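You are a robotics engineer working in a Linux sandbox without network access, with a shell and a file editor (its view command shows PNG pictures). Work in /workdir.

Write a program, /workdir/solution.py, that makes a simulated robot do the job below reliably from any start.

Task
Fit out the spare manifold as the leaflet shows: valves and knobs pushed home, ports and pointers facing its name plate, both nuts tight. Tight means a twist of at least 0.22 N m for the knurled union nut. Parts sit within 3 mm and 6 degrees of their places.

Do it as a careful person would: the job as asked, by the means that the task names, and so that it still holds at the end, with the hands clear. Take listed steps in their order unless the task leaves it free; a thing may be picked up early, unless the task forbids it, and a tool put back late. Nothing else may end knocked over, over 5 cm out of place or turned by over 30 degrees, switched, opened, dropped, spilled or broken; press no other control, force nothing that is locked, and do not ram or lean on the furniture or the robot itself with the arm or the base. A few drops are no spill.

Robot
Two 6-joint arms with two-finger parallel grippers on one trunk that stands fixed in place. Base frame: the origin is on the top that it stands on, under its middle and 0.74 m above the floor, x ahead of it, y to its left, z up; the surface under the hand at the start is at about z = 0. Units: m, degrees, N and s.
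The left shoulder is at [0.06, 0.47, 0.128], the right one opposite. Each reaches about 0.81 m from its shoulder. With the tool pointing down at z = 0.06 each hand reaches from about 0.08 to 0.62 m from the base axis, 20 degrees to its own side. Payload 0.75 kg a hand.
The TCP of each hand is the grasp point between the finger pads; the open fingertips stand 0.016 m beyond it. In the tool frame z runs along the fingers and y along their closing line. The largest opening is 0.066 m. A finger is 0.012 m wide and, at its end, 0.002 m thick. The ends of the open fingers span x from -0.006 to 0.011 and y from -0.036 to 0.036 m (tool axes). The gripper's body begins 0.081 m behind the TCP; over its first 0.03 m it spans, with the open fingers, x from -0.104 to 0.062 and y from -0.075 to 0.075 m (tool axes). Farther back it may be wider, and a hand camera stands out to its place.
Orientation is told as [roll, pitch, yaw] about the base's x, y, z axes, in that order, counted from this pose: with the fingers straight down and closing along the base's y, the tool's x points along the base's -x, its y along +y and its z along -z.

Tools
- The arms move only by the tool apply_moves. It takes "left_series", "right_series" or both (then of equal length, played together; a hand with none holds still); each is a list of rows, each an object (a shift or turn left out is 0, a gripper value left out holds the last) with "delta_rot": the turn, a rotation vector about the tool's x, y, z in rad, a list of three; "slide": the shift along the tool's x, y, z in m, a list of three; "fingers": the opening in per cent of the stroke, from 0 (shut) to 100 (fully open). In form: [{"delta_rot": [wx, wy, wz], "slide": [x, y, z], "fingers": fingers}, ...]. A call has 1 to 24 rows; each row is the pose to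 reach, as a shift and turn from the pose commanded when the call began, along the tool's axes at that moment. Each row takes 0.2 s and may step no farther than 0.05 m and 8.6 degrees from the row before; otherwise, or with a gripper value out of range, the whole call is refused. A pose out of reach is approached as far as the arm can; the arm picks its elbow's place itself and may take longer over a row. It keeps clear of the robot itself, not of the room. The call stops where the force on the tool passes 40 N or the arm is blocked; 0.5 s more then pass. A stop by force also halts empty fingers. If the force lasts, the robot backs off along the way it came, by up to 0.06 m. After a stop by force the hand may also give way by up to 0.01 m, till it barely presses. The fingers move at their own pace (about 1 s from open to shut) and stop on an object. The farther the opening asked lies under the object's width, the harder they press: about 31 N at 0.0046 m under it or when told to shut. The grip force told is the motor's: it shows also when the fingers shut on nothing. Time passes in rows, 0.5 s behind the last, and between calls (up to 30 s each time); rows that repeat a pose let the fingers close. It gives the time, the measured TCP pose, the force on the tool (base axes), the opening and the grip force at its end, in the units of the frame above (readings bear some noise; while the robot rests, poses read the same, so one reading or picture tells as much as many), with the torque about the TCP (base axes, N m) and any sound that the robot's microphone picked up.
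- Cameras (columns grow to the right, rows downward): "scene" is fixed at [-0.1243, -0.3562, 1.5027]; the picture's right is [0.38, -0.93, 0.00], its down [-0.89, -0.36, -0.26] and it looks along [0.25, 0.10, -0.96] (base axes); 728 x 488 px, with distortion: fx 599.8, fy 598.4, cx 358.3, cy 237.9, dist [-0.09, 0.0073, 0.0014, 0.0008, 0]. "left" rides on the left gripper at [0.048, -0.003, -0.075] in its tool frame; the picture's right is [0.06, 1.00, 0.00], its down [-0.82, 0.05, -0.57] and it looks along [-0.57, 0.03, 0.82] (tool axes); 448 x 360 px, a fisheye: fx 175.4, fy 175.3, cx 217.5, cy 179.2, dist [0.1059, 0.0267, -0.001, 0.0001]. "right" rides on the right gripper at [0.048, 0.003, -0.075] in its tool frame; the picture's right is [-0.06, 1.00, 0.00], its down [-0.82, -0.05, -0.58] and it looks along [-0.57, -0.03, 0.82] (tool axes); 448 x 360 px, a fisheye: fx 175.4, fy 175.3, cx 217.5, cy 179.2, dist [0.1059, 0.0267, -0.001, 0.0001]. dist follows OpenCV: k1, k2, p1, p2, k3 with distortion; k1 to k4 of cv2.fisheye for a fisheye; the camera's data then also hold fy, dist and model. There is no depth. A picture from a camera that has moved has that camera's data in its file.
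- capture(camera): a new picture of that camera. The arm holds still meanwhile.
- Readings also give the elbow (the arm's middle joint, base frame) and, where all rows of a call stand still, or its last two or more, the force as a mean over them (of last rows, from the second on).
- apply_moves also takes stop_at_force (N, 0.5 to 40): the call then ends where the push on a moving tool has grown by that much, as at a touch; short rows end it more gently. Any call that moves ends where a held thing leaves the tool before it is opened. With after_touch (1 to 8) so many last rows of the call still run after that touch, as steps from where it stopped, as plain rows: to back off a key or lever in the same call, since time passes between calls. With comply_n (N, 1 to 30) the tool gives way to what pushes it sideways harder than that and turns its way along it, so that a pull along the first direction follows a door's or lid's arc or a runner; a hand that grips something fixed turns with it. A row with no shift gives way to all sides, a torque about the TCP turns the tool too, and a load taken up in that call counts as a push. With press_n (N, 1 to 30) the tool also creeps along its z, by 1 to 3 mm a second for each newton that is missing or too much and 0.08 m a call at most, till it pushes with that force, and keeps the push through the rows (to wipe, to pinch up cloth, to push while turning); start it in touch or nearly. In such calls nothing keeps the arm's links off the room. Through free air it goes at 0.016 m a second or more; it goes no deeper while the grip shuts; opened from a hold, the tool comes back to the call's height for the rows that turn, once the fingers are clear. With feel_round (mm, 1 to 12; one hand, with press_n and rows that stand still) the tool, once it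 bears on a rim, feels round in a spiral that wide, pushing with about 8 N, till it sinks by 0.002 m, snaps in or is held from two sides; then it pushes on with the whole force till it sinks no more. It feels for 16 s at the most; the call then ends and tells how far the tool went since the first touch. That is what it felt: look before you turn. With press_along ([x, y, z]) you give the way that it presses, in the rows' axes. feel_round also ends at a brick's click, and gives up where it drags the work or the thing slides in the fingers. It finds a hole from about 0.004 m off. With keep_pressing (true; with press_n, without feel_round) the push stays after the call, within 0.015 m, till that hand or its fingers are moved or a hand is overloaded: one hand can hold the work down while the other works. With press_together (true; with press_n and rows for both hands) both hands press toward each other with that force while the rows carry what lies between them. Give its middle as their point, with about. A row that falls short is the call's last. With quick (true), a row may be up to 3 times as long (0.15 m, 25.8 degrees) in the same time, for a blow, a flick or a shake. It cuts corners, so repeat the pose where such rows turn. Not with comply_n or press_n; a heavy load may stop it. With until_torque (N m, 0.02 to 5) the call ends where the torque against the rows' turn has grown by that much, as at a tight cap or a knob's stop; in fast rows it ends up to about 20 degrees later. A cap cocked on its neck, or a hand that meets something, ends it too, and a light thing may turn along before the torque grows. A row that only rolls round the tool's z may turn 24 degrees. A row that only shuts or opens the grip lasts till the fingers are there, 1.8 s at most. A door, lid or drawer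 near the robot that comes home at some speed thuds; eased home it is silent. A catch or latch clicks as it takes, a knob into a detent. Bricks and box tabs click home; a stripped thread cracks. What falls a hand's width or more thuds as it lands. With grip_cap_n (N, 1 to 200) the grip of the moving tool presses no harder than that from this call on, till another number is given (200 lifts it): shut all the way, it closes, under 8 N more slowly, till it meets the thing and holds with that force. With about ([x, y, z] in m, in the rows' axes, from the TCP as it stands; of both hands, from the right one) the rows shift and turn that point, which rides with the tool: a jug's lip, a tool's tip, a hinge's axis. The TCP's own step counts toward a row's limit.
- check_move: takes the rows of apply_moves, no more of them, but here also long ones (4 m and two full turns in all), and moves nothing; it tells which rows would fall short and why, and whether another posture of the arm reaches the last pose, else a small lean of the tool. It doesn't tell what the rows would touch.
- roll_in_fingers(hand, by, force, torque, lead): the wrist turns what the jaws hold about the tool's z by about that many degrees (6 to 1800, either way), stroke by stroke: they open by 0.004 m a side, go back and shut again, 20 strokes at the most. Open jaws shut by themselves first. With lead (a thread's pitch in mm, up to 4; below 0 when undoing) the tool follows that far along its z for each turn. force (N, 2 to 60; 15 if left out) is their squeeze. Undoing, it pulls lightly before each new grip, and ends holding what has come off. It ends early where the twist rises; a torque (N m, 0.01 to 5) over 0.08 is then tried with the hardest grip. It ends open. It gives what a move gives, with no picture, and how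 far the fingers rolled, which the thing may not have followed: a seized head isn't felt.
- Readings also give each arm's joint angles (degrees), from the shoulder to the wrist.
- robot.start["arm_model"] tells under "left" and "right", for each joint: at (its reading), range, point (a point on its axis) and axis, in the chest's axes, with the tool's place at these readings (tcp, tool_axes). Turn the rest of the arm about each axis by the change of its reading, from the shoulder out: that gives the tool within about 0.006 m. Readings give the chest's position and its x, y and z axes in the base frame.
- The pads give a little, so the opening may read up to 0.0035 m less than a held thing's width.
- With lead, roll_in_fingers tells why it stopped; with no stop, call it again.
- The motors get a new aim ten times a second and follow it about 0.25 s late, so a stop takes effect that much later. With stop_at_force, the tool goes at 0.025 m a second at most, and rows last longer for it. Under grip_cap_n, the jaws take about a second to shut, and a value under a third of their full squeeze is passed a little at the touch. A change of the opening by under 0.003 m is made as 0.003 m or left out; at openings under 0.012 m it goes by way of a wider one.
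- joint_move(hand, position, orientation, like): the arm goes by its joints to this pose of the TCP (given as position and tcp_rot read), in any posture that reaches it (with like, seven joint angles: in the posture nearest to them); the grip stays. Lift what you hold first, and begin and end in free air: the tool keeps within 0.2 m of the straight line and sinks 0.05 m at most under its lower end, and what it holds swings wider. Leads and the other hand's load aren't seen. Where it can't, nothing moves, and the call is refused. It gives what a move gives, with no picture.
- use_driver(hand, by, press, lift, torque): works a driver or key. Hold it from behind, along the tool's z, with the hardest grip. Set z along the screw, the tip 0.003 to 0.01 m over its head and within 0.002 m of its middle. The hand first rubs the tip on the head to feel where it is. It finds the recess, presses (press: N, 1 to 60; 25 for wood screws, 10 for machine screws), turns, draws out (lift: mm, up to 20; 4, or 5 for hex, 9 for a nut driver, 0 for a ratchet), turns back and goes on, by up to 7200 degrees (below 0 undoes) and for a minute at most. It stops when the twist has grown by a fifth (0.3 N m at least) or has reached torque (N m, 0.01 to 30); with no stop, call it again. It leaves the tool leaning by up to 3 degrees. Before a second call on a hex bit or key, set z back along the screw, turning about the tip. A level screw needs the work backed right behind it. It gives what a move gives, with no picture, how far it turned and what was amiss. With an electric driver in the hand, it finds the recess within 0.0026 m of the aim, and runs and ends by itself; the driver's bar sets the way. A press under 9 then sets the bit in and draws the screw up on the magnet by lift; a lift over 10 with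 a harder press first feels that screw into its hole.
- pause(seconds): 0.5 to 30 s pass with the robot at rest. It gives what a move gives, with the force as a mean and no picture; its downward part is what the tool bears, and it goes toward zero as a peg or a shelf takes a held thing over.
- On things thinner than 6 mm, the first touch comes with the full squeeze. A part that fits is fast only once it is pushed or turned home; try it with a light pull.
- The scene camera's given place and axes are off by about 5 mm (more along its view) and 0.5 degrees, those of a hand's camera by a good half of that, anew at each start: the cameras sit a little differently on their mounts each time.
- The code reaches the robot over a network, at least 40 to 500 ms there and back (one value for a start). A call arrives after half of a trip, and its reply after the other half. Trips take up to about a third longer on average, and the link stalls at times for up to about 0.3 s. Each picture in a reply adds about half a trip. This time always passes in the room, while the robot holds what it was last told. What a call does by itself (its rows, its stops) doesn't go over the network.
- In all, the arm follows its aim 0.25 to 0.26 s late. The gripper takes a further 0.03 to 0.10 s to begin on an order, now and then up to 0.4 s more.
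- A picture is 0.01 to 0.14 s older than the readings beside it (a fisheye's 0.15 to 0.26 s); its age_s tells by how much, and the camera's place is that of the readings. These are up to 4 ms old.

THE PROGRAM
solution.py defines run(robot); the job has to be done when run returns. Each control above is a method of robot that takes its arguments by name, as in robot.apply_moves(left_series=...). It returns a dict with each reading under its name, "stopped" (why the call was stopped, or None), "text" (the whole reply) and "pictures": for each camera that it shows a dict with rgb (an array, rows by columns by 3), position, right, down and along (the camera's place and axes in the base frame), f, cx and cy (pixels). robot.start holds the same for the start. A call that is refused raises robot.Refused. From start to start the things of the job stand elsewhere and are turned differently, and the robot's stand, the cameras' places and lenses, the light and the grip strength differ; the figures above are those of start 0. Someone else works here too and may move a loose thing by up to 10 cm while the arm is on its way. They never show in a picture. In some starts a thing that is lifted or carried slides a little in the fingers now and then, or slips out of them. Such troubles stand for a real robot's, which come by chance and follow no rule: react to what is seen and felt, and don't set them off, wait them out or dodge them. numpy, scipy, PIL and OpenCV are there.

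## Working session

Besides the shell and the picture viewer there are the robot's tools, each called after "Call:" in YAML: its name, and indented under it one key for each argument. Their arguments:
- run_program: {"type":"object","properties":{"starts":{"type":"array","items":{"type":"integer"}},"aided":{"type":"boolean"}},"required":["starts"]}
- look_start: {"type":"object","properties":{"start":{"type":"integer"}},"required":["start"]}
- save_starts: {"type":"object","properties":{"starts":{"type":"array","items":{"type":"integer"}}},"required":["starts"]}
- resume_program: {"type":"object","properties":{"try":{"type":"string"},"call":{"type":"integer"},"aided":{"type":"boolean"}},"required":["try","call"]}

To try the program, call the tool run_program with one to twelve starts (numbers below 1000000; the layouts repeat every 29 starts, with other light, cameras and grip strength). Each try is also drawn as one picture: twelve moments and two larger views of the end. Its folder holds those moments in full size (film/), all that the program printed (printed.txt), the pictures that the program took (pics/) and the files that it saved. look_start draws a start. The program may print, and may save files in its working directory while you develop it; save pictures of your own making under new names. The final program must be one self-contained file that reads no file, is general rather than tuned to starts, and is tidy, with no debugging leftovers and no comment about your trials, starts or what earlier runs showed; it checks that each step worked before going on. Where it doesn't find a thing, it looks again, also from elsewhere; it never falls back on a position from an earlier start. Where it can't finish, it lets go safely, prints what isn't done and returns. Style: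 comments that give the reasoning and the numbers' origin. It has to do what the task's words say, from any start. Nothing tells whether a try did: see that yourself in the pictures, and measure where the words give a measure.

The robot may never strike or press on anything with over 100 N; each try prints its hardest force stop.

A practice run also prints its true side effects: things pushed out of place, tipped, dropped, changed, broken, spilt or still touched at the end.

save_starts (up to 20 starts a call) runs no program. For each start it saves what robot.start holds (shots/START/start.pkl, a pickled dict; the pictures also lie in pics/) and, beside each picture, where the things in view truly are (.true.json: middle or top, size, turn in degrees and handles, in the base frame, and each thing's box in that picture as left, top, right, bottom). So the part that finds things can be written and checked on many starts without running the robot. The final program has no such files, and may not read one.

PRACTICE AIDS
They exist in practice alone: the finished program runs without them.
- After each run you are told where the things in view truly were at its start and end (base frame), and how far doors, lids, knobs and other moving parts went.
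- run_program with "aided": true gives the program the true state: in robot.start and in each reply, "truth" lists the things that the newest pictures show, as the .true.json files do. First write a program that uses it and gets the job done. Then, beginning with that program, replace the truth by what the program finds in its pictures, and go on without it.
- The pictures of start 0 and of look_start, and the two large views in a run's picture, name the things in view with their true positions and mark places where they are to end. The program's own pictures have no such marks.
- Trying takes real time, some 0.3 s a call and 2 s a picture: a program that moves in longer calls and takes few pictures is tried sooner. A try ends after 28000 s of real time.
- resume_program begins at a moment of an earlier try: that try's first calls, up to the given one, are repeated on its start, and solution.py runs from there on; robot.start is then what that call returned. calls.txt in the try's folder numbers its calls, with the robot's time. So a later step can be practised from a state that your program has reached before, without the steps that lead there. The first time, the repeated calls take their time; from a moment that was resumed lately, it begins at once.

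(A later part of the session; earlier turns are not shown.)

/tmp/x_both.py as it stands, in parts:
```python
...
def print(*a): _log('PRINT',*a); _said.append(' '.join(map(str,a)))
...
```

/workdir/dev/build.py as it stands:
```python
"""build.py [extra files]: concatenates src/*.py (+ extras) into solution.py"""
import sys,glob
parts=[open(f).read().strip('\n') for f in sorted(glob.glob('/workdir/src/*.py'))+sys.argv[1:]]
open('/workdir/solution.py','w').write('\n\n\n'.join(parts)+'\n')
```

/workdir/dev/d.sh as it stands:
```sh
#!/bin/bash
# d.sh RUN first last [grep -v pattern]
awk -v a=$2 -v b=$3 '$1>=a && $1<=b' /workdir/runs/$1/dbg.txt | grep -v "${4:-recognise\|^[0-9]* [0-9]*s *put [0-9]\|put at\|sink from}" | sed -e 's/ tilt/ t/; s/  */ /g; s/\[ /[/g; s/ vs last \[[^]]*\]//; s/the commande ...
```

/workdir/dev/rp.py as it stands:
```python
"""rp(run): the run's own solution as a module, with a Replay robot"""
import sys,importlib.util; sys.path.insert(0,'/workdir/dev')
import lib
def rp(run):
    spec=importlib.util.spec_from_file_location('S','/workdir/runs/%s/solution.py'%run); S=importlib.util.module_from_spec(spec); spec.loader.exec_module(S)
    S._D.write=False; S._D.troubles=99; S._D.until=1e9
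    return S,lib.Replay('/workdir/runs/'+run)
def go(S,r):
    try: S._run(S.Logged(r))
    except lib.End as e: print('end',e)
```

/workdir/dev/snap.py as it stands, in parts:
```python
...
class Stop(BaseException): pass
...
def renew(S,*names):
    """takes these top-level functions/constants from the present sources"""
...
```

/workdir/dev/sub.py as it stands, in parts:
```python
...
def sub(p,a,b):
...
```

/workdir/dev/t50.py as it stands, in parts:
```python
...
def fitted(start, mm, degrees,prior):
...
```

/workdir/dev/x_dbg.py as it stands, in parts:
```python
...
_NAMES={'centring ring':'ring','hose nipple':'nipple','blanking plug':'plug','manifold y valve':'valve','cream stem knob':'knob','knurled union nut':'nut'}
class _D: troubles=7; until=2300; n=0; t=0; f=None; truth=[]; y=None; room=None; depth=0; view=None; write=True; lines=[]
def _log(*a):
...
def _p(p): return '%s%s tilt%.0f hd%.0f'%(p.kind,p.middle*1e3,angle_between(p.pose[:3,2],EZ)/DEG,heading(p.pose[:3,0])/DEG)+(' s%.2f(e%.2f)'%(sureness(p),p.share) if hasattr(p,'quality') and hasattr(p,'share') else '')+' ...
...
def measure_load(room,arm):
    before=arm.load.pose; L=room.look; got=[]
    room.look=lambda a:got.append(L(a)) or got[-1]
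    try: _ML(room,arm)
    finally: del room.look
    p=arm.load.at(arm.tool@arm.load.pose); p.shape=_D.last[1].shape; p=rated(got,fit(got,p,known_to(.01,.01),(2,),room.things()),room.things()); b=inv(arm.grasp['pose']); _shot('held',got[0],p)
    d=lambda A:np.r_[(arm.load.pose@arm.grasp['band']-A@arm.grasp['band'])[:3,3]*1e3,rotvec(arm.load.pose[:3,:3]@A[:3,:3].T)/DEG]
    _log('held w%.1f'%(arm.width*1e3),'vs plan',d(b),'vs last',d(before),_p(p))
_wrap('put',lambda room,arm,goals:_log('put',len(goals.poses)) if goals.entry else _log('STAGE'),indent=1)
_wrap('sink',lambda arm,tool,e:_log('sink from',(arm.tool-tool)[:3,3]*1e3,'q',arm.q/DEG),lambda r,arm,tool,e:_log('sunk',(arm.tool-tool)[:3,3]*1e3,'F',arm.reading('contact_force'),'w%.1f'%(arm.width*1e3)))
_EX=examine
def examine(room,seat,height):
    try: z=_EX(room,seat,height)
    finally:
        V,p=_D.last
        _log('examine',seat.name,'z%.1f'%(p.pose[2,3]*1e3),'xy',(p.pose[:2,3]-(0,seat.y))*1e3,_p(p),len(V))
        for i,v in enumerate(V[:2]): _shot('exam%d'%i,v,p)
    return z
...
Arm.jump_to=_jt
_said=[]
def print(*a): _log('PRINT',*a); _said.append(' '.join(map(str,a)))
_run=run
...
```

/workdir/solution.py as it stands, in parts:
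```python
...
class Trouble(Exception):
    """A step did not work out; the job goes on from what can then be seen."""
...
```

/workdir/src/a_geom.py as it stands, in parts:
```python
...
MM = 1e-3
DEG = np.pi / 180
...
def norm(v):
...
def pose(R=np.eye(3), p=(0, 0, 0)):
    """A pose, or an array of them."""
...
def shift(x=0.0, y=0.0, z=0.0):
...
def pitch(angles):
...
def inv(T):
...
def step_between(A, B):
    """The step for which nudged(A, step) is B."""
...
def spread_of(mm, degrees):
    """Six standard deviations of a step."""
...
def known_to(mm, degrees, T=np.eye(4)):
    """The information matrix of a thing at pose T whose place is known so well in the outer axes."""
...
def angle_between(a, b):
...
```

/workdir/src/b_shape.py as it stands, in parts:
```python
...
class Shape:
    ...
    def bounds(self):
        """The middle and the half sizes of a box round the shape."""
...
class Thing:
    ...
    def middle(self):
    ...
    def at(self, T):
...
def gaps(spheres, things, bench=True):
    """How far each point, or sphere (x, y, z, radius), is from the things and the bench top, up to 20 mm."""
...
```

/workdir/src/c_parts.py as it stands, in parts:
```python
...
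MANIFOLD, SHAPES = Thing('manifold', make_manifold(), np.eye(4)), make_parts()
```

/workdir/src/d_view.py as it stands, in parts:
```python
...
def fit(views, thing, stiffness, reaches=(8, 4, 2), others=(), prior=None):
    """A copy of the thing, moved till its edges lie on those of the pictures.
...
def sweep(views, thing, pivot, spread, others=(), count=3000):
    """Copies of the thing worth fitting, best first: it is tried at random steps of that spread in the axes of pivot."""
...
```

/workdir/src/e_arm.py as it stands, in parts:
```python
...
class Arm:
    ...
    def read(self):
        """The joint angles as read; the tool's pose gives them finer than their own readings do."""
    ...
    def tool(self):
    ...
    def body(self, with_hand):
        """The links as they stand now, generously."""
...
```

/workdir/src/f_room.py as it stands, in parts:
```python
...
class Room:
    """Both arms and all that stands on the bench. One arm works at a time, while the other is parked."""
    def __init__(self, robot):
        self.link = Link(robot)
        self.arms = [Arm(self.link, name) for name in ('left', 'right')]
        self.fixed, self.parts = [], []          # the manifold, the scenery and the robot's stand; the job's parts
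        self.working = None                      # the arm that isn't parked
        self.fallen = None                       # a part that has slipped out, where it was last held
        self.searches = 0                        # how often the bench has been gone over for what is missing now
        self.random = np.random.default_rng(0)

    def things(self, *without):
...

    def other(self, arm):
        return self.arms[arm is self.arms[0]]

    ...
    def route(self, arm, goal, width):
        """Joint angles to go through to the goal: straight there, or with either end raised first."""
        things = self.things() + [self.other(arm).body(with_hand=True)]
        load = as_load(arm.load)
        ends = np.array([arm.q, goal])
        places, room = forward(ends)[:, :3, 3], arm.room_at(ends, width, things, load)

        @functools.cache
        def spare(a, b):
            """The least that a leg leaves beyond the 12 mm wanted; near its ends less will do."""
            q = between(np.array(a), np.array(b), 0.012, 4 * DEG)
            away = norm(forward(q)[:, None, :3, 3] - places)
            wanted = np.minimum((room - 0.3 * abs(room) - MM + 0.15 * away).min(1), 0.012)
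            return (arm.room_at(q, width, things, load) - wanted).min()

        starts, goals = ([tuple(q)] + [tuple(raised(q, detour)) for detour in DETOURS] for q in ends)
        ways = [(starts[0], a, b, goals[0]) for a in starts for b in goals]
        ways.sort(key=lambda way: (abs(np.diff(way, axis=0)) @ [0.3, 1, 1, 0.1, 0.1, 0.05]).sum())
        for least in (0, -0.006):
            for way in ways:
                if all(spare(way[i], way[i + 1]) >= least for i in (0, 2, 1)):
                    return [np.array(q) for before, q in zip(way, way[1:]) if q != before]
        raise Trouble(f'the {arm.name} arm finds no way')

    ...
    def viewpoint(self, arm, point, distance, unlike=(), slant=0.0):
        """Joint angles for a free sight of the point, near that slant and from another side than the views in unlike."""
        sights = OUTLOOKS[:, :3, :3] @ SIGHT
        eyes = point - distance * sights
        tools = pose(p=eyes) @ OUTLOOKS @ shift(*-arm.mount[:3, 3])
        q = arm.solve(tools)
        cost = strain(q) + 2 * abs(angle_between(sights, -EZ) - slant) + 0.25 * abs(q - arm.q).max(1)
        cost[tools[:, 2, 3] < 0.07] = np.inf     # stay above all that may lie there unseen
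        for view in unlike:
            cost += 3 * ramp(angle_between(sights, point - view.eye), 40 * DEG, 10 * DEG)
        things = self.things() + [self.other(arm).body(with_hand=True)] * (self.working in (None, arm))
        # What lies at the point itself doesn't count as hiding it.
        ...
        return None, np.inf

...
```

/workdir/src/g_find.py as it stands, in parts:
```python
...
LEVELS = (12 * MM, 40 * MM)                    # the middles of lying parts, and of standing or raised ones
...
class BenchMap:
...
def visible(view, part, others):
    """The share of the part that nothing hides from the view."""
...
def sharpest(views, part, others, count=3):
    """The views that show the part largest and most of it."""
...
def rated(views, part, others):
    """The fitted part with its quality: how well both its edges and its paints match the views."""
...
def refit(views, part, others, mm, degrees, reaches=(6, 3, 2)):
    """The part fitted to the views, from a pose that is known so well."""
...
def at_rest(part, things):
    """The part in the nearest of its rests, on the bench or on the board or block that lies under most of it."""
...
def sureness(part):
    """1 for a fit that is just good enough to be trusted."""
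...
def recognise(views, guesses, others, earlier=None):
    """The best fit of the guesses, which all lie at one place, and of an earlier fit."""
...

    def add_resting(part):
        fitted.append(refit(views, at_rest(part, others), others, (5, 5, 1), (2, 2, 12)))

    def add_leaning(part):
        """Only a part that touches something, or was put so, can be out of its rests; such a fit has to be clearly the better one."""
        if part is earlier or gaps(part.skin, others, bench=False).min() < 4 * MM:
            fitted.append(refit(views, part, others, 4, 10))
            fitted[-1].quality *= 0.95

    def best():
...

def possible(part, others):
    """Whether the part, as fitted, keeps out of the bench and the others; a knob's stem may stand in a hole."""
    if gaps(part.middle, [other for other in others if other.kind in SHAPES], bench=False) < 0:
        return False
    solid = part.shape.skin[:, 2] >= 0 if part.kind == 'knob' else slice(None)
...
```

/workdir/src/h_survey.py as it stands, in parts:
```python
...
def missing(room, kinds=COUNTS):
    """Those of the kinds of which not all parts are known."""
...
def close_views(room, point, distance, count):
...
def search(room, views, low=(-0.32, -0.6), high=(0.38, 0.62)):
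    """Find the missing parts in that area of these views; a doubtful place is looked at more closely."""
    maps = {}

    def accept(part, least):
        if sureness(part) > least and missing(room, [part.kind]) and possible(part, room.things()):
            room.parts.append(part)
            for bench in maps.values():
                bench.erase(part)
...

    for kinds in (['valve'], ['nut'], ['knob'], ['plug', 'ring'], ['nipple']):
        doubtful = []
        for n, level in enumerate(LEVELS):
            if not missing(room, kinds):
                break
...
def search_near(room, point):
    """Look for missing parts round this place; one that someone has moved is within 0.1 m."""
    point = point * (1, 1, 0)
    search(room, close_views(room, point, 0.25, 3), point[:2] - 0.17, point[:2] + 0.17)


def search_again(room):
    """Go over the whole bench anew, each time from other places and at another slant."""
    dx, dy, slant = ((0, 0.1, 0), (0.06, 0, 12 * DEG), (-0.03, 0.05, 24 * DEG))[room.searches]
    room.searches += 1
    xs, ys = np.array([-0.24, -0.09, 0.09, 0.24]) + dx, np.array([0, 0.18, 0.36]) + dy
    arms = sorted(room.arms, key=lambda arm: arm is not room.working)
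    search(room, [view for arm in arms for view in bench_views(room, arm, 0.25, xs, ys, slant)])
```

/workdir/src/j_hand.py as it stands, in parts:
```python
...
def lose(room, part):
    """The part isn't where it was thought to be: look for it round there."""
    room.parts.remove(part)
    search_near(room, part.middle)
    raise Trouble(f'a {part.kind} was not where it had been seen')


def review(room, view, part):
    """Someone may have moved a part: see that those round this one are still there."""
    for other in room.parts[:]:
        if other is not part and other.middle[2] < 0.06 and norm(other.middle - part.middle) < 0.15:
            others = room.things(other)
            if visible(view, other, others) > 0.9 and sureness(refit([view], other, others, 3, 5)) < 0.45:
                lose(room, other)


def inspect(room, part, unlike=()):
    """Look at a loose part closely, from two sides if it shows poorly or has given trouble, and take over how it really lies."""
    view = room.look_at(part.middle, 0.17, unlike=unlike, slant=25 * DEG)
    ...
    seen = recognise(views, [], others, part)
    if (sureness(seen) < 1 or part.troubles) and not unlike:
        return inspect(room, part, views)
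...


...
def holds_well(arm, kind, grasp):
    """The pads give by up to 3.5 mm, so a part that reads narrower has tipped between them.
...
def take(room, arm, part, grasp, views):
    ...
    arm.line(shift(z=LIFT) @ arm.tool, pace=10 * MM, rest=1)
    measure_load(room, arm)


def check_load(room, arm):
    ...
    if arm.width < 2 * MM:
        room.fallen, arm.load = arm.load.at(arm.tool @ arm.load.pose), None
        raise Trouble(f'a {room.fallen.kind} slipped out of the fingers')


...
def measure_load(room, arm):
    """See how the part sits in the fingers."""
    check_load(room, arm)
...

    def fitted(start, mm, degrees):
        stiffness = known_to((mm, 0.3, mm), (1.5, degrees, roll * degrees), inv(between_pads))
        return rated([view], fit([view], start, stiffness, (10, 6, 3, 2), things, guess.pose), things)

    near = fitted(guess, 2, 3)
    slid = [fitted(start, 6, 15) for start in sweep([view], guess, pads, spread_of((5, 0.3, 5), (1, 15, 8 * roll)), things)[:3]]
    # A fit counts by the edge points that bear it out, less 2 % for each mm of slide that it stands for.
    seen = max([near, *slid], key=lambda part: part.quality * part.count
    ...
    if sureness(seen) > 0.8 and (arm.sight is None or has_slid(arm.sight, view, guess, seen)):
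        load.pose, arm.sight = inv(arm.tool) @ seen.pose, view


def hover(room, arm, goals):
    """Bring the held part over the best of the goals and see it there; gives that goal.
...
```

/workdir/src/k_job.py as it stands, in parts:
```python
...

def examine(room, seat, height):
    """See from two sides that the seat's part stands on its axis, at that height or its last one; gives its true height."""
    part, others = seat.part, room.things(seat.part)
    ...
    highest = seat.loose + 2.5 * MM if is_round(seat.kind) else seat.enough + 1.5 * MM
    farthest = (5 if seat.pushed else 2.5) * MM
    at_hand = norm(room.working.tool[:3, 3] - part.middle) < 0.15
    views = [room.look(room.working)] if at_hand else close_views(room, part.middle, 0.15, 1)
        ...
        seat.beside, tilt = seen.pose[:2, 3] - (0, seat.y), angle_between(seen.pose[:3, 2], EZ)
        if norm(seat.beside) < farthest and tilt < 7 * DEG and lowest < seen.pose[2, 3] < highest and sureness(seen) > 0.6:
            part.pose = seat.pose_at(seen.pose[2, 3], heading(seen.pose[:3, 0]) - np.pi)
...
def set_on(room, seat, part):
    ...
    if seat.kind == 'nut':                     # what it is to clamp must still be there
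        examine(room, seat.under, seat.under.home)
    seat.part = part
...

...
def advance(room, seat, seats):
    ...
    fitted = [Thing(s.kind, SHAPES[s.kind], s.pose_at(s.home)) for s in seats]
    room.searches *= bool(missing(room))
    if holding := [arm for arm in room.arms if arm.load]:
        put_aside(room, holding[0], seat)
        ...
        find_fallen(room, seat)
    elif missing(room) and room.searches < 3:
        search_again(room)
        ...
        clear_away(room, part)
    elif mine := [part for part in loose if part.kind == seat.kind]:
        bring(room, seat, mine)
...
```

```bash
cd /workdir; cat > dev/t54.py <<'E'
import glob,re,collections,numpy as np
c=collections.defaultdict(list)
for f in sorted(glob.glob('runs/0[23]*/dbg.txt')):
    if f<'runs/026': continue
    nut=False
    for l in open(f):
        if m:=re.search(r'== (bring|fasten) (.*)',l): nut='nut' in m[2]
        m=re.search(r'examine .* z([-\d.]+) xy \[(.*?)\] (\w+)\[.*tilt(\d+).* s([\d.]+)\(e([\d.]+).*err\[(.*?)\] tt(\d+).* (\d)$',l)
        if m:
            xy=np.linalg.norm(np.array(m[2].split(),float)); e=np.linalg.norm(np.array(m[7].split(),float))
            c[m[3],nut and m[3]!='nut'].append((float(m[5]),round(float(xy),1),int(m[4]),float(m[1]),round(float(e),1),int(m[8]),int(m[9]),f.split('/')[1][:3]+'/'+f.split('/')[1][9:],int(l.split()[0])))
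for k in sorted(c):
    v=[x for x in c[k] if x[5]<5 and x[3]>50]; a=np.array([x[:5] for x in v])
    print(k,len(v),'s',np.percentile(a[:,0],[0,5,50]).round(2),'xy',np.percentile(a[:,1],[50,95,100]).round(1),'tilt',np.percentile(a[:,2],[50,95,100]),'z',np.percentile(a[:,3],[0,5,50,95,100]).round(1),'3 views:',sum(x[6]==3 for x in v))
    for x in sorted(v)[:2]+sorted(v,key=lambda x:-x[1])[:2]+sorted(v,key=lambda x:-x[2])[:1]: print('      ',x)
E
python dev/t54.py; W=200 dev/d.sh 030_start128 345 400 'put [0-9]\|sink from\|anchor\|closed in' | head -20
```

```text
('knob', False) 576 s [0.58 1.45 1.96] xy [0.6 1.6 4.8] tilt [1. 2. 6.] z [142.6 143.6 144.6 153.2 155.3] 3 views: 4
       (0.58, 1.8, 2, 144.9, 0.9, 2, 3, '030/126', 958)
       (0.61, 1.7, 2, 145.1, 0.9, 2, 3, '030/126', 906)
       (1.19, 4.8, 6, 143.2, 4.6, 1, 2, '026/55', 590)
       (1.39, 3.1, 3, 145.3, 0.9, 1, 2, '030/127', 878)
       (1.19, 4.8, 6, 143.2, 4.6, 1, 2, '026/55', 590)
('nipple', False) 53 s [0.94 1.08 1.24] xy [0.7 2.4 6.7] tilt [0. 1. 1.] z [89.5 90.  94.  94.7 95. ] 3 views: 14
       (0.94, 0.7, 1, 94.7, 0.8, 0, 2, '029/141', 142)
       (1.03, 2.2, 0, 90.1, 0.6, 0, 3, '027/112', 315)
       (1.31, 6.7, 0, 90.5, 0.8, 0, 3, '027/112', 341)
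       (1.31, 4.7, 0, 90.4, 0.6, 0, 3, '028/112', 102)
       (1.3, 0.4, 1, 93.9, 0.6, 0, 2, '026/55', 146)
('nipple', True) 26 s [0.18 0.73 1.04] xy [ 0.7  3.2 15.9] tilt [ 1.   4.5 30. ] z [88.6 93.4 93.9 94.7 94.8] 3 views: 3
       (0.18, 15.9, 30, 88.6, 293.8, 0, 3, '028/113', 335)
       (0.7, 3.3, 5, 93.8, 1.2, 0, 2, '028/110', 265)
       (0.18, 15.9, 30, 88.6, 293.8, 0, 3, '028/113', 335)
       (0.7, 3.3, 5, 93.8, 1.2, 0, 2, '028/110', 265)
       (0.18, 15.9, 30, 88.6, 293.8, 0, 3, '028/113', 335)
('nut', False) 148 s [0.8  1.19 1.45] xy [0.3 0.6 1.7] tilt [1. 2. 3.] z [79.  79.9 83.7 87.2 87.9] 3 views: 0
       (0.8, 0.1, 3, 87.9, 2.5, 0, 2, '026/81', 184)
       (0.99, 0.4, 1, 79.0, 0.8, 0, 2, '028/110', 325)
       (1.02, 1.7, 2, 86.0, 1.3, 0, 2, '027/110', 186)
       (1.29, 0.9, 1, 79.6, 0.9, 0, 2, '027/113', 240)
       (0.8, 0.1, 3, 87.9, 2.5, 0, 2, '026/81', 184)
('plug', False) 40 s [1.19 1.28 1.37] xy [0.6 1.  1.6] tilt [0. 1. 1.] z [89.8 93.2 93.8 94.2 94.3] 3 views: 2
       (1.19, 0.4, 1, 94.1, 1.1, 0, 2, '029/118', 154)
       (1.27, 0.6, 0, 93.8, 0.3, 0, 2, '026/49', 180)
       (1.52, 1.6, 1, 93.4, 0.8, 0, 2, '030/127', 181)
       (1.38, 1.0, 0, 93.8, 0.4, 0, 2, '026/91', 172)
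       (1.42, 0.7, 1, 93.9, 0.4, 0, 2, '026/81', 155)
('plug', True) 26 s [0.   0.35 1.54] xy [ 0.6 11.  30.2] tilt [ 1.    4.25 24.  ] z [92.8 93.  93.5 93.9 94. ] 3 views: 2
       (0.0, 14.0, 5, 93.6, 219.9, 0, 3, '028/112', 331)
       (0.0, 30.2, 24, 93.1, 360.2, 0, 3, '028/110', 361)
       (0.0, 30.2, 24, 93.1, 360.2, 0, 3, '028/110', 361)
       (0.0, 14.0, 5, 93.6, 219.9, 0, 3, '028/112', 331)
       (0.0, 30.2, 24, 93.1, 360.2, 0, 3, '028/110', 361)
('ring', False) 87 s [0.   1.18 1.48] xy [0.5 0.9 2.7] tilt [ 1.  3. 15.] z [82.5 91.  92.  92.6 93.5] 3 views: 4
       (0.0, 0.7, 9, 85.5, 254.2, 0, 3, '028/105', 127)
       (0.0, 0.9, 2, 84.3, 323.4, 0, 3, '028/113', 146)
       (0.0, 2.7, 3, 86.5, 134.5, 0, 3, '028/112', 123)
       (0.0, 1.7, 15, 82.5, 217.7, 0, 3, '028/110', 133)
       (0.0, 1.7, 15, 82.5, 217.7, 0, 3, '028/110', 133)
('valve', False) 587 s [0.91 1.21 1.39] xy [0.3 0.7 1.4] tilt [1. 2. 4.] z [65.  65.6 66.5 75.1 77.7] 3 views: 0
       (0.91, 0.6, 3, 77.7, 0.7, 3, 2, '027/109', 416)
       (1.01, 0.3, 0, 74.2, 0.4, 0, 2, '026/57', 482)
       (1.32, 1.4, 4, 75.8, 0.3, 3, 2, '029/117', 424)
       (1.35, 1.0, 0, 75.6, 0.7, 0, 2, '026/49', 385)
       (1.32, 1.4, 4, 75.8, 0.3, 3, 2, '029/117', 424)
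345 examine right union nut z80.5 xy [0. -0.1] nut[0.2 -162.4 93. ] t1 hd-180 s1.44(e0.81) err[0.2 -0.4 1. ] tt0 ty72 2
345 == bring valve 1
348 recognise valve[126.8 13.3 13.9] t91 hd143 s1.18(e0.69) err[0.8 0.3 -1.1] tt90 ty142
348 take right valve[126.8 13.3 13.9] t91 hd143 s1.27(e0.72) err[0.8 0.3 -1.1] tt90 ty142 band [0. 0. 14.] lean 75 cost 0.3 toolz [-0.1 -0.2 -1. ]
350 last look valve[127.4 12.4 14.5] t90 hd142 s1.64(e0.86) err[1.4 -0.6 -0.5] tt90 ty142
356 held w24.6 vs plan [0.2 0.1 -1.8 -0.1 0.9 -0. ] valve[126.9 12.1 62.2] t92 hd142 s1.67(e0.85) err[0.9 -0.9 0.2] tt90 ty124
359 held w19.8 vs plan [0.2 0.1 -1.8 -0.1 0.9 -0. ] valve[-10.3 79.7 138. ] t0 hd-120 s0.03(e0.03) err[19.7 -19.3 -7. ] tt73 ty-10
363 held w19.6 vs plan [0.2 0.1 -1.8 -0.1 0.9 -0. ] valve[-9.5 79.5 131.2] t0 hd-120 s0.02(e0.02) err[19.5 -19.5 -7.8] tt73 ty-11
367 sunk [-1. -0.8 -1.3] F [-12. -10.5 2.8] w23.7
375 LOSE valve[-9.4 79.7 111.2] t0 hd-120 s1.27(e0.72) err[139.6 -70.3 96.2] tt90 ty72
383 recognise valve[-149.4 152.5 14.7] t90 hd-108 s1.15(e0.64) err[-0.4 2.5 -0.3] tt90 ty72
383 search done; missing [] cpu 65
383 examine valve 1 z16.8 xy [-180.9 84. ] valve[-149.1 150.8 12.8] t91 hd-107 s1.11(e0.65) err[-0.1 0.8 -2.2] tt90 ty72 1
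383 PRINT valve 1: a valve was not where it had been seen
383 == bring valve 1
385 recognise valve[-150. 150.5 15.5] t90 hd-109 s1.29(e0.72) err[-1. 0.5 0.5] tt90 ty72
385 take right valve[-150. 150.5 15.5] t90 hd-109 s1.15(e0.64) err[-1. 0.5 0.5] tt90 ty72 band [0. 0. 14.] lean 75 cost 0.3 toolz [-0.2 0.1 -1. ]
387 last look valve[-150. 149.6 15.8] t91 hd-108 s1.26(e0.73) err[-1. -0.4 0.8] tt90 ty72
392 held w24.6 vs plan [-0.6 0. -2.2 0.2 1. 0.2] valve[-149.6 149.4 63.8] t92 hd-108 s1.62(e0.82) err[-0.6 0.4 1.8] tt90 ty71
396 held w27.8 vs plan [-0.6 0. -2.2 0.2 1. 0.2] valve[10.5 112.6 140.8] t1 hd60 s1.38(e0.71) axerr[-0.5 -0.4 -0.2] tt1 dh-0
```

```bash
cd /workdir/dev; cat sub.py; cat > /tmp/e.py <<'E'
from sub import *
# ---- g
sub('g','''                add_resting(part)
                add_leaning(part)
    return best()
''','''                add_resting(part)
                add_leaning(part)
    if best().kind == 'nut':                   # only the size of the hole tells its ends apart
        over = best().at(best().pose @ shift(z=2 * SHAPES['nut'].bounds[0][2]) @ pitch(np.pi))
        add_resting(over)
        add_leaning(over)
    return best()
''')
sub('g','''    if gaps(part.middle, [other for other in others if other.kind in SHAPES], bench=False) < 0:
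''','''    if not on_bench(part):                     # on the manifold, unlike parts go into and over each other
        return all(norm(other.middle - part.middle) > 0.02 for other in others if other.kind == part.kind)
    if gaps(part.middle, [other for other in others if other.kind in SHAPES], bench=False) < 0:
''')
sub('g','''def possible(part, others):''','''def on_bench(part):
    """The middle of a valve that stands on the block is 68 mm up; that of a seated ring, 92 mm."""
    return part.middle[2] < 0.075


def has_gone(views, part, others):
    """Whether a part on the bench is missing from views that are near enough and would show it whole."""
    views = [view for view in views if norm(part.middle - view.eye) < 0.35 and visible(view, part, others) > 0.9]
    views = sharpest(views, part, others)
    return on_bench(part) and bool(views) and sureness(refit(views, part, others, 3, 5)) < 0.45


def possible(part, others):''')
# ---- f
sub('f','''        self.fallen = None  ''','''        self.lost = []                           # missing parts as last seen; they may yet be there, so the arms keep clear
        self.fallen = None  ''')
sub('f','''    def other(self, arm):''','''    def forget(self, part):
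        self.parts.remove(part)
        self.lost.append(part)

    def other(self, arm):''')
sub('f','''things = self.things() + [self.other(arm).body(with_hand=True)]
        load''','''things = self.things() + self.lost + [self.other(arm).body(with_hand=True)]
        load''')
sub('f','''things = self.things() + [self.other(arm).body(with_hand=True)] * (self''','''things = self.things() + self.lost + [self.other(arm).body(with_hand=True)] * (self''')
# ---- h
sub('h','''    maps = {}

    def accept(part, least):
        if sureness(part) > least and missing(room, [part.kind]) and possible(part, room.things()):
            room.parts.append(part)
''','''    for part in room.parts[:]:                 # what has moved one part may have moved others
        if has_gone(views, part, room.things(part)):
            room.forget(part)
    maps = {}

    def accept(part, least):
        if sureness(part) > least and missing(room, [part.kind]) and possible(part, room.things()):
            room.parts.append(part)
            room.lost = [lost for lost in room.lost if missing(room, [lost.kind])
                         and (lost.kind != part.kind or norm(lost.middle - part.middle) > 0.02)]
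''')
sub('h','''        doubtful = []
        for n, level in enumerate(LEVELS):
''','''        again = [recognise(views, [], room.things(), lost) for lost in room.lost if lost.kind in kinds]
        doubtful = [(part, []) for part in again if not accept(part, 1)]
        for n, level in enumerate(LEVELS):
''')
sub('h','''    point = point * (1, 1, 0)
    search(room, close_views(room, point, 0.25, 3), point[:2] - 0.17, point[:2] + 0.17)
''','''    height = 0.15 * (abs(point[0]) < 0.05 and abs(point[1]) < 0.2)       # the bench under the manifold can't be aimed at
    views = close_views(room, np.r_[point[:2], height], 0.25 - 0.8 * height, 3)
    search(room, views, point[:2] - 0.17, point[:2] + 0.17)
''')
sub('h','''    dx, dy, slant = ((0, 0.1, 0), (0.06, 0, 12 * DEG), (-0.03, 0.05, 24 * DEG))[room.searches]
''','''    dx, dy, slant = ((0, 0.1, 0), (0.06, 0, 12), (-0.03, 0.05, 24), (0.03, 0.14, 18), (0, 0, 36))[room.searches]
''')
sub('h','xs, ys, slant)])','xs, ys, slant * DEG)])')
# ---- j
sub('j','''    room.parts.remove(part)
    search_near(room, part.middle)
''','''    room.forget(part)
    room.searches = 0
    search_near(room, part.middle)
''')
sub('j','''    for other in room.parts[:]:
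        if other is not part and other.middle[2] < 0.06 and norm(other.middle - part.middle) < 0.15:
            others = room.things(other)
            if visible(view, other, others) > 0.9 and sureness(refit([view], other, others, 3, 5)) < 0.45:
                lose(room, other)
''','''    for other in room.parts:
        if other is not part and norm(other.middle - part.middle) < 0.15 and has_gone([view], other, room.things(other)):
            lose(room, other)
''')
sub('j','''    if (sureness(seen) < 1 or part.troubles) and not unlike:''','''    if (sureness(seen) < 1 or part.troubles or part.kind == 'nut' and seen.pose[2, 2] < 0.9) and not unlike:''')
sub('j','''from two sides if it shows poorly or has given trouble, and take over how it really lies."""''','''and take over how it really lies. It gets a second look
    from another side if it shows poorly, has given trouble, or is a nut that doesn't seem to stand upright."""''')
sub('j','''        room.fallen, arm.load = arm.load.at(arm.tool @ arm.load.pose), None
''','''        room.fallen, arm.load, room.searches = arm.load.at(arm.tool @ arm.load.pose), None, 0
''')
sub('j','''    """See how the part sits in the fingers."""''','''    """See how the part sits in the fingers; tells whether that is known."""''')
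sub('j','''    def fitted(start, mm, degrees):
        stiffness = known_to((mm, 0.3, mm), (1.5, degrees, roll * degrees), inv(between_pads))
        return rated([view], fit([view], start, stiffness, (10, 6, 3, 2), things, guess.pose), things)

    near = fitted(guess, 2, 3)
    slid = [fitted(start, 6, 15) for start in sweep([view], guess, pads, spread_of((5, 0.3, 5), (1, 15, 8 * roll)), things)[:3]]
''','''    def fitted(start, prior, mm, degrees):
        stiffness = known_to((mm, 0.3, mm), (1.5, degrees, roll * degrees), inv(between_pads))
        return rated([view], fit([view], start, stiffness, (10, 6, 3, 2), things, prior.pose), things)

    def swung(degrees):
        prior = guess.at(pads @ pitch(degrees * DEG) @ inv(between_pads))
        starts = sweep([view], prior, pads, spread_of((5, 0.3, 5), (1, 15, 8 * roll)), things)
        return [fitted(start, prior, 6, 15) for start in starts[:3]]

    near, slid = fitted(guess, guess, 2, 3), swung(0)
    if sureness(near) < 0.25:                  # hardly an edge is where it was
        slid += [part for degrees in (-75, -50, -25, 25, 50, 75) for part in swung(degrees)]
''')
sub('j','''        load.pose, arm.sight = inv(arm.tool) @ seen.pose, view
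''','''        load.pose, arm.sight = inv(arm.tool) @ seen.pose, view
    # A part in its place scores 0.2 even against a background of its own shade.
    return arm.sight is view or sureness(near) > 0.15
''')
sub('j','''            measure_load(room, arm)
            if not holds_well(arm, part.kind, arm.grasp):
''','''            if not (measure_load(room, arm) and holds_well(arm, part.kind, arm.grasp)):
''')
# ---- k
sub('k','''def examine(room, seat, height):
    """See from two sides that the seat's part stands on its axis, at that height or its last one; gives its true height."""''',
'''def examine(room, seat, height, hemmed_in=False):
    """See from two sides that the seat's part stands on its axis, at that height or its last one; gives its true height.
    Little shows of a part that a nut hems in, and it can't be far off the axis."""''')
sub('k','''    farthest = (5 if seat.pushed else 2.5) * MM
''','''    farthest, steepest = (7 * MM, 14 * DEG) if hemmed_in else ((5 if seat.pushed else 2.5) * MM, 7 * DEG)
''')
sub('k','tilt < 7 * DEG and lowest','tilt < steepest and lowest')
sub('k','examine(room, seat.under, seat.under.home)','examine(room, seat.under, seat.under.home, hemmed_in=True)')
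sub('k','''    room.searches *= bool(missing(room))
    if holding''','''    mine = [part for part in loose if part.kind == seat.kind]
    if holding''')
sub('k','''room.searches < 3:''','''room.searches < (3 if mine or seat.part else 5):''')
sub('k','''    elif mine := [part for part in loose if part.kind == seat.kind]:''','''    elif mine:''')
E
python -c "import sys; sys.path.insert(0,'.'); exec(open('/tmp/e.py').read())"; sed -i 's/^def examine(room,seat,height):/def examine(room,seat,height,**k):/; s/try: z=_EX(room,seat,height)/try: z=_EX(room,seat,height,**k)/; s/    try: _ML(room,arm)/    try: known=_ML(room,arm)/' x_dbg.py; python - <<'E'
s=open('/workdir/dev/x_dbg.py').read()
s=s.replace("'vs last',d(before),_p(p))\n","'vs last',d(before),_p(p),'' if known else 'UNKNOWN'); return known\n")
s=s.replace("_said=[]\n","_FG=Room.forget\ndef _fg(s,p): _log('forget',_p(p)); _FG(s,p)\nRoom.forget=_fg\n_said=[]\n")
open('/workdir/dev/x_dbg.py','w').write(s)
E
cat x_fault.py
```

```text
import os; os.chdir('/workdir')
def sub(p,a,b):
    import glob
    if '/' not in p: p=glob.glob('src/'+p+'_*.py')[0]
    s=open(p).read(); assert s.count(a)>=1,(p,a); open(p,'w').write(s.replace(a,b))
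def between(p,a,z,b):
    """replace from a up to (not including) z"""
    import glob
    if '/' not in p: p=glob.glob('src/'+p+'_*.py')[0]
    s=open(p).read(); i=s.index(a); j=s.index(z,i+1) if z else len(s); open(p,'w').write(s[:i]+b+s[j:])
_MS=make_seats
def make_seats(): return _MS()[:6]
_BR=bring; _faked=set()
def bring(room,seat,loose):
    pick=int(abs(room.arms[0].base[1,3])*1e4)%2
    fake=(('left centring ring','blanking plug'),('right centring ring','hose nipple'))[pick]
    if seat.name in fake and seat.name not in _faked:
        _faked.add(seat.name); p=max(loose,key=lambda p:abs(p.middle[0])); _log('FAKE',seat.name,_p(p))
        p.pose=seat.pose_at(seat.home); seat.part=p; seat.done=True
    else: _BR(room,seat,loose)
```

```bash
cd /workdir/dev; cat > /tmp/e.py <<'E'
from sub import *
sub('j','''    if sureness(near) < 0.25:                  # hardly an edge is where it was
''','''    if max(map(sureness, [near, *slid])) < (0.25 if load.kind == 'nipple' else 0.8):       # bare steel never shows well
''')
E
python -c "import sys; sys.path.insert(0,'.'); exec(open('/tmp/e.py').read())"
cat > t55.py <<'E'
"""replays a run; the present measure_load and recognise are run beside the run's own"""
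from snap import *
import sys,time,copy
run=sys.argv[1]; last=int(sys.argv[2]) if len(sys.argv)>2 else 9999
S,r=rp(run); oldML=S.measure_load; oldRec=S.recognise; oldPos=S.possible
keep={k:getattr(S,k) for k in ('measure_load','recognise','possible','check_load')}
renew(S,'measure_load','recognise','possible','on_bench'); newML,newRec,newPos=S.measure_load,S.recognise,S.possible
vars(S).update(keep)
def ML(room,arm):
    if S._D.n>last: raise Stop()
    state=arm.load.pose.copy(),arm.sight; L=room.look; got=[]
    room.look=lambda a:got.append(L(a)) or got[-1]
    orig=S._ML
    try: orig(room,arm)
    finally: del room.look
    old=arm.load.pose.copy(),arm.sight
    arm.load.pose,arm.sight=state; room.look=lambda a:got[0]; S.check_load=lambda *a:None; t=time.time()
    known=newML(room,arm); del room.look; S.check_load=keep['check_load']
    d=S.step_between(old[0],arm.load.pose)/S.spread_of(1,1)
    if not known or abs(d).max()>.5: print(run,S._D.n,'known',known,d,S._p(arm.load.at(arm.tool@arm.load.pose)),'%.1fs'%(time.time()-t),flush=True)
    arm.load.pose,arm.sight=old
def Rec(views,g,others,earlier=None):
    a=oldRec(views,g,others,earlier)
    if a.kind=='nut' or earlier is not None and earlier.middle[2]>.075:
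        S.possible=newPos; b=newRec(views,g,others,earlier); S.possible=oldPos
        over=b.at(b.pose@S.shift(z=.025)@S.pitch(np.pi)); V=S.sharpest(views,b,others); o=S.refit(V,S.at_rest(over,others),others,(5,5,1),(2,2,12))
        if S.sureness(b)>.6: print(run,S._D.n,len(V),'old',S._p(a),'| new t%.0f s%.2f'%(S.angle_between(b.pose[:3,2],S.EZ)/S.DEG,S.sureness(b)),'flipped %.2f'%S.sureness(o),flush=True)
    return a
S.measure_load=ML; S.recognise=Rec
try: go(S,r)
except Stop: pass
E
export OMP_NUM_THREADS=1; (python t55.py 035_start165 620; python t55.py 030_start133 620) > /tmp/o1.txt 2>&1 & (python t55.py 035_start160 460;  python t55.py 035_start168 400; python t55.py 030_start128 370) > /tmp/o2.txt 2>&1; wait; cat /tmp/o1.txt /tmp/o2.txt | cut -c1-190
```

```text
035_start165 61 3 old nut[-165.7  230.9   13.2] tilt1 hd0 s1.27(e0.77) err[-0.7 -0.1  0.2] tt0 ty-64 | new t1 s1.27 flipped 1.01
035_start165 61 3 old nut[-194.8   91.3   13.6] tilt0 hd-2 s0.98(e0.78) err[-0.8 -0.7  0.6] tt0 ty75 | new t0 s0.98 flipped 0.68
035_start165 61 3 old nut[-194.4   91.5   13. ] tilt179 hd179 s1.20(e0.63) err[-0.4 -0.5  0. ] tt0 ty75 | new t0 s1.58 flipped 0.68
035_start165 178 1 old nut[-165.7  230.6   13.8] tilt1 hd-0 s1.69(e0.84) err[-0.7 -0.4  0.8] tt0 ty-64 | new t1 s1.69 flipped 1.17
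035_start165 267 1 old nut[-193.5   92.    12.2] tilt177 hd179 s1.18(e0.58) err[ 0.5 -0.  -0.8] tt0 ty75 | new t1 s1.72 flipped 1.17
035_start165 287 1 old nut[ 138.1 -101.2   20.9] tilt91 hd166 s1.09(e0.53) err[ 1.1 -0.2  0.9] tt90 ty165 | new t89 s1.65 flipped 1.06
035_start165 414 1 old nut[ 178.6 -144.4   14.3] tilt1 hd-11 s1.23(e0.63) err[ 0.6 -0.4  1.3] tt180 ty83 | new t180 s1.33 flipped 1.23
035_start165 416 2 old nut[ 178.6 -144.6   14. ] tilt1 hd-11 s1.05(e0.58) err[ 0.6 -0.6  1. ] tt180 ty83 | new t179 s1.09 flipped 1.05
035_start165 500 1 old nut[-107.7   67.5   10.6] tilt5 hd17 s0.93(e0.56) err[-0.7 -1.5 -2.4] tt180 ty106 | new t178 s1.09 flipped 0.89
035_start165 502 2 old nut[-106.8   68.9   13. ] tilt2 hd12 s1.07(e0.59) err[ 0.2 -0.1 -0. ] tt180 ty106 | new t179 s1.13 flipped 1.02
035_start165 596 1 old nut[-132.1  183.3   12.8] tilt2 hd152 s1.10(e0.61) err[-0.1  0.3 -0.2] tt180 ty-115 | new t178 s1.24 flipped 1.10
035_start165 598 2 old nut[-132.6  183.    13.8] tilt1 hd152 s1.08(e0.59) err[-0.6 -0.   0.8] tt180 ty-115 | new t179 s1.21 flipped 1.08
030_start133 52 3 old nut[-132.3  365.9   12.3] tilt1 hd0 s1.70(e0.86) err[-0.3 -0.1 -0.7] tt0 ty149 | new t1 s1.70 flipped 1.10
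030_start133 52 3 old nut[-163.1    5.4   12. ] tilt2 hd3 s0.95(e0.72) err[-0.1 -0.6 -1. ] tt0 ty-66 | new t2 s0.95 flipped 0.69
030_start133 52 3 old nut[-163.1    5.4   12. ] tilt2 hd1 s0.94(e0.72) err[-0.1 -0.6 -1. ] tt0 ty-66 | new t2 s0.94 flipped 0.66
030_start133 52 1 old nut[-129.9  361.5   19.6] tilt90 hd-13 s0.61(e0.45) err[ 2.1 -4.5  6.6] tt0 ty149 | new t90 s0.61 flipped 0.84
030_start133 52 3 old nut[-163.1    5.4   12. ] tilt2 hd-3 s0.94(e0.72) err[-0.1 -0.6 -1. ] tt0 ty-66 | new t2 s0.94 flipped 0.67
030_start133 52 3 old nut[-162.6    4.5   13.2] tilt1 hd-3 s1.01(e0.75) err[ 0.4 -1.5  0.2] tt0 ty-66 | new t1 s1.01 flipped 0.66
030_start133 168 1 old nut[-131.1  365.6   14.1] tilt1 hd0 s1.40(e0.82) err[ 0.9 -0.4  1.1] tt0 ty149 | new t1 s1.40 flipped 1.00
030_start133 253 1 old nut[-163.6    5.6   13.7] tilt0 hd-3 s1.47(e0.80) err[-0.6 -0.4  0.7] tt0 ty-66 | new t0 s1.47 flipped 1.02
035_start160 58 3 old nut[-22.2 218.6  12.4] tilt2 hd-0 s1.51(e0.75) err[-0.2 -3.4 -4.6] tt15 ty-53 | new t2 s1.51 flipped 0.55
035_start160 58 3 old nut[173.2 192.5  12.9] tilt1 hd-0 s1.40(e0.83) err[ 0.2  0.5 -0.1] tt0 ty-92 | new t1 s1.40 flipped 0.98
035_start160 241 1 old nut[173.4 192.3  13.4] tilt1 hd0 s1.14(e0.83) err[0.4 0.3 0.4] tt0 ty-92 | new t1 s1.14 flipped 0.84
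035_start160 330 1 old nut[-22.8 221.6  18.8] tilt15 hd0 s1.62(e0.83) err[-0.8 -0.4  1.8] tt15 ty-53 | new t15 s1.62 flipped 0.95
035_start160 443 known True [-0.1 -2.1  2.7 47.7  2.5 -4. ] valve[ 128.2 -436.8   30.1] tilt137 hd35 err[-0.8 -0.8 -1.9] tt126 ty-36 0.5s
035_start160 447 known True [ -0.9  -4.2  -0.2  36.7   5.9 -12.4] valve[-31.3 113.2 127.7] tilt38 hd-160 err[-0.3  0.2 -0.3] tt36 ty-75 0.5s
035_start160 451 known True [ -0.9  -3.4   0.6  37.7   6.1 -12.7] valve[-31.7 113.  120.4] tilt38 hd-160 err[ 0.3  0.  -0.6] tt36 ty-75 0.4s
035_start168 52 3 old nut[136.8 121.4  13.1] tilt0 hd0 s1.28(e0.67) err[0.8 0.4 0.1] tt0 ty9 | new t0 s1.28 flipped 0.96
035_start168 52 3 old nut[-132.6  417.8   11.8] tilt1 hd-0 s1.18(e0.75) err[ 0.4  0.8 -1.2] tt0 ty-174 | new t1 s1.18 flipped 0.88
035_start168 214 1 old nut[-132.6  417.7   13.4] tilt1 hd-0 s1.47(e0.77) err[0.4 0.7 0.4] tt0 ty-174 | new t1 s1.47 flipped 1.14
035_start168 245 1 old nut[  0.  162.1  12.5] tilt0 hd45 s0.00(e0.00) err[  0.    0.1 -85.5] tt0 ty-130 | new t2 s1.12 flipped 0.00
035_start168 247 2 old nut[  0.  162.1  12.5] tilt0 hd45 s0.00(e0.00) err[  0.    0.1 -85.5] tt0 ty-130 | new t1 s1.13 flipped 0.00
035_start168 369 1 old nipple[ -1.2 160.6 115. ] tilt4 hd179 s0.80(e0.52) err[-0.2 -2.4  1. ] tt0 ty-168 | new t4 s0.80 flipped 0.00
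035_start168 374 1 old nut[136.  121.6  14. ] tilt1 hd0 s1.47(e0.82) err[-0.   0.6  1. ] tt0 ty9 | new t1 s1.47 flipped 1.05
035_start168 390 3 old nut[137.2 123.4  12.9] tilt1 hd0 s1.63(e0.82) err[ 0.2  0.4 -0.1] tt0 ty2 | new t1 s1.63 flipped 1.18
035_start168 410 1 old nut[137.  123.8  13.7] tilt0 hd-0 s1.44(e0.78) err[-0.   0.8  0.7] tt0 ty2 | new t0 s1.44 flipped 1.08
030_start128 60 3 old nut[-144.   393.8   11.7] tilt0 hd-0 s1.30(e0.75) err[ 0.   1.8 -1.3] tt0 ty-23 | new t0 s1.30 flipped 1.01
030_start128 60 3 old nut[-121.6   40.3   13.4] tilt1 hd0 s1.48(e0.80) err[0.4 1.3 0.4] tt0 ty176 | new t1 s1.48 flipped 1.11
030_start128 153 1 old plug[   4.7 -158.3  114.5] tilt12 hd179 s1.30(e0.68) err[-0.3 -0.3 -1.5] tt12 ty122 | new t12 s1.30 flipped 0.00
030_start128 176 1 old nut[-145.6  393.7   15.1] tilt1 hd0 s1.68(e0.85) err[-1.6  1.7  2.1] tt0 ty-23 | new t1 s1.68 flipped 1.21
030_start128 264 1 old nut[-123.    39.1   13.3] tilt1 hd0 s1.67(e0.85) err[-1.   0.1  0.3] tt0 ty176 | new t1 s1.67 flipped 1.09
030_start128 359 known False [0. 0. 0. 0. 0. 0.] valve[-10.3  79.7 138. ] tilt0 hd-120 err[ 19.7 -19.3  -7. ] tt73 ty-10 0.3s
030_start128 363 known False [0. 0. 0. 0. 0. 0.] valve[ -9.5  79.5 131.2] tilt0 hd-120 err[ 19.5 -19.5  -7.8] tt73 ty-11 0.3s
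```

```bash
cd /workdir; cat > dev/x_fault2.py <<'E'
_MS=make_seats
def make_seats():
    s=_MS(); return s[:7]+[s[10]]
_EX2=examine; _faked=set()
def examine(room,seat,height,**k):
    pick=int(abs(room.arms[0].base[1,3])*1e5)%2
    plan=({('left centring ring',0):'lose',('blanking plug',0):'sit',('hose nipple',1):'lose',('right union nut',0):'sit',('valve 1',0):'lose',('knob 1',0):'sit'},
          {('right centring ring',0):'sit',('hose nipple',0):'lose',('blanking plug',1):'sit',('left union nut',0):'lose',('valve 1',0):'sit',('knob 1',0):'lose'})[pick]
    key=(seat.name,int(bool(k)))
    if key in plan and key not in _faked:
        _faked.add(key); part=seat.part; _log('FAKE',key,plan[key]); seat.part,seat.done=None,False
        if plan[key]=='lose':
            if seat.under: seat.under.done=False
            lose(room,part)
        part.troubles+=1; raise Trouble('fake')
    return _EX2(room,seat,height,**k)
E
python dev/build.py dev/x_dbg.py dev/x_fault2.py && sed -i 's/troubles=7; until=2300/troubles=18; until=2800/' solution.py && python -c "import ast;ast.parse(open('solution.py').read())"
```

```text
(no output)
```

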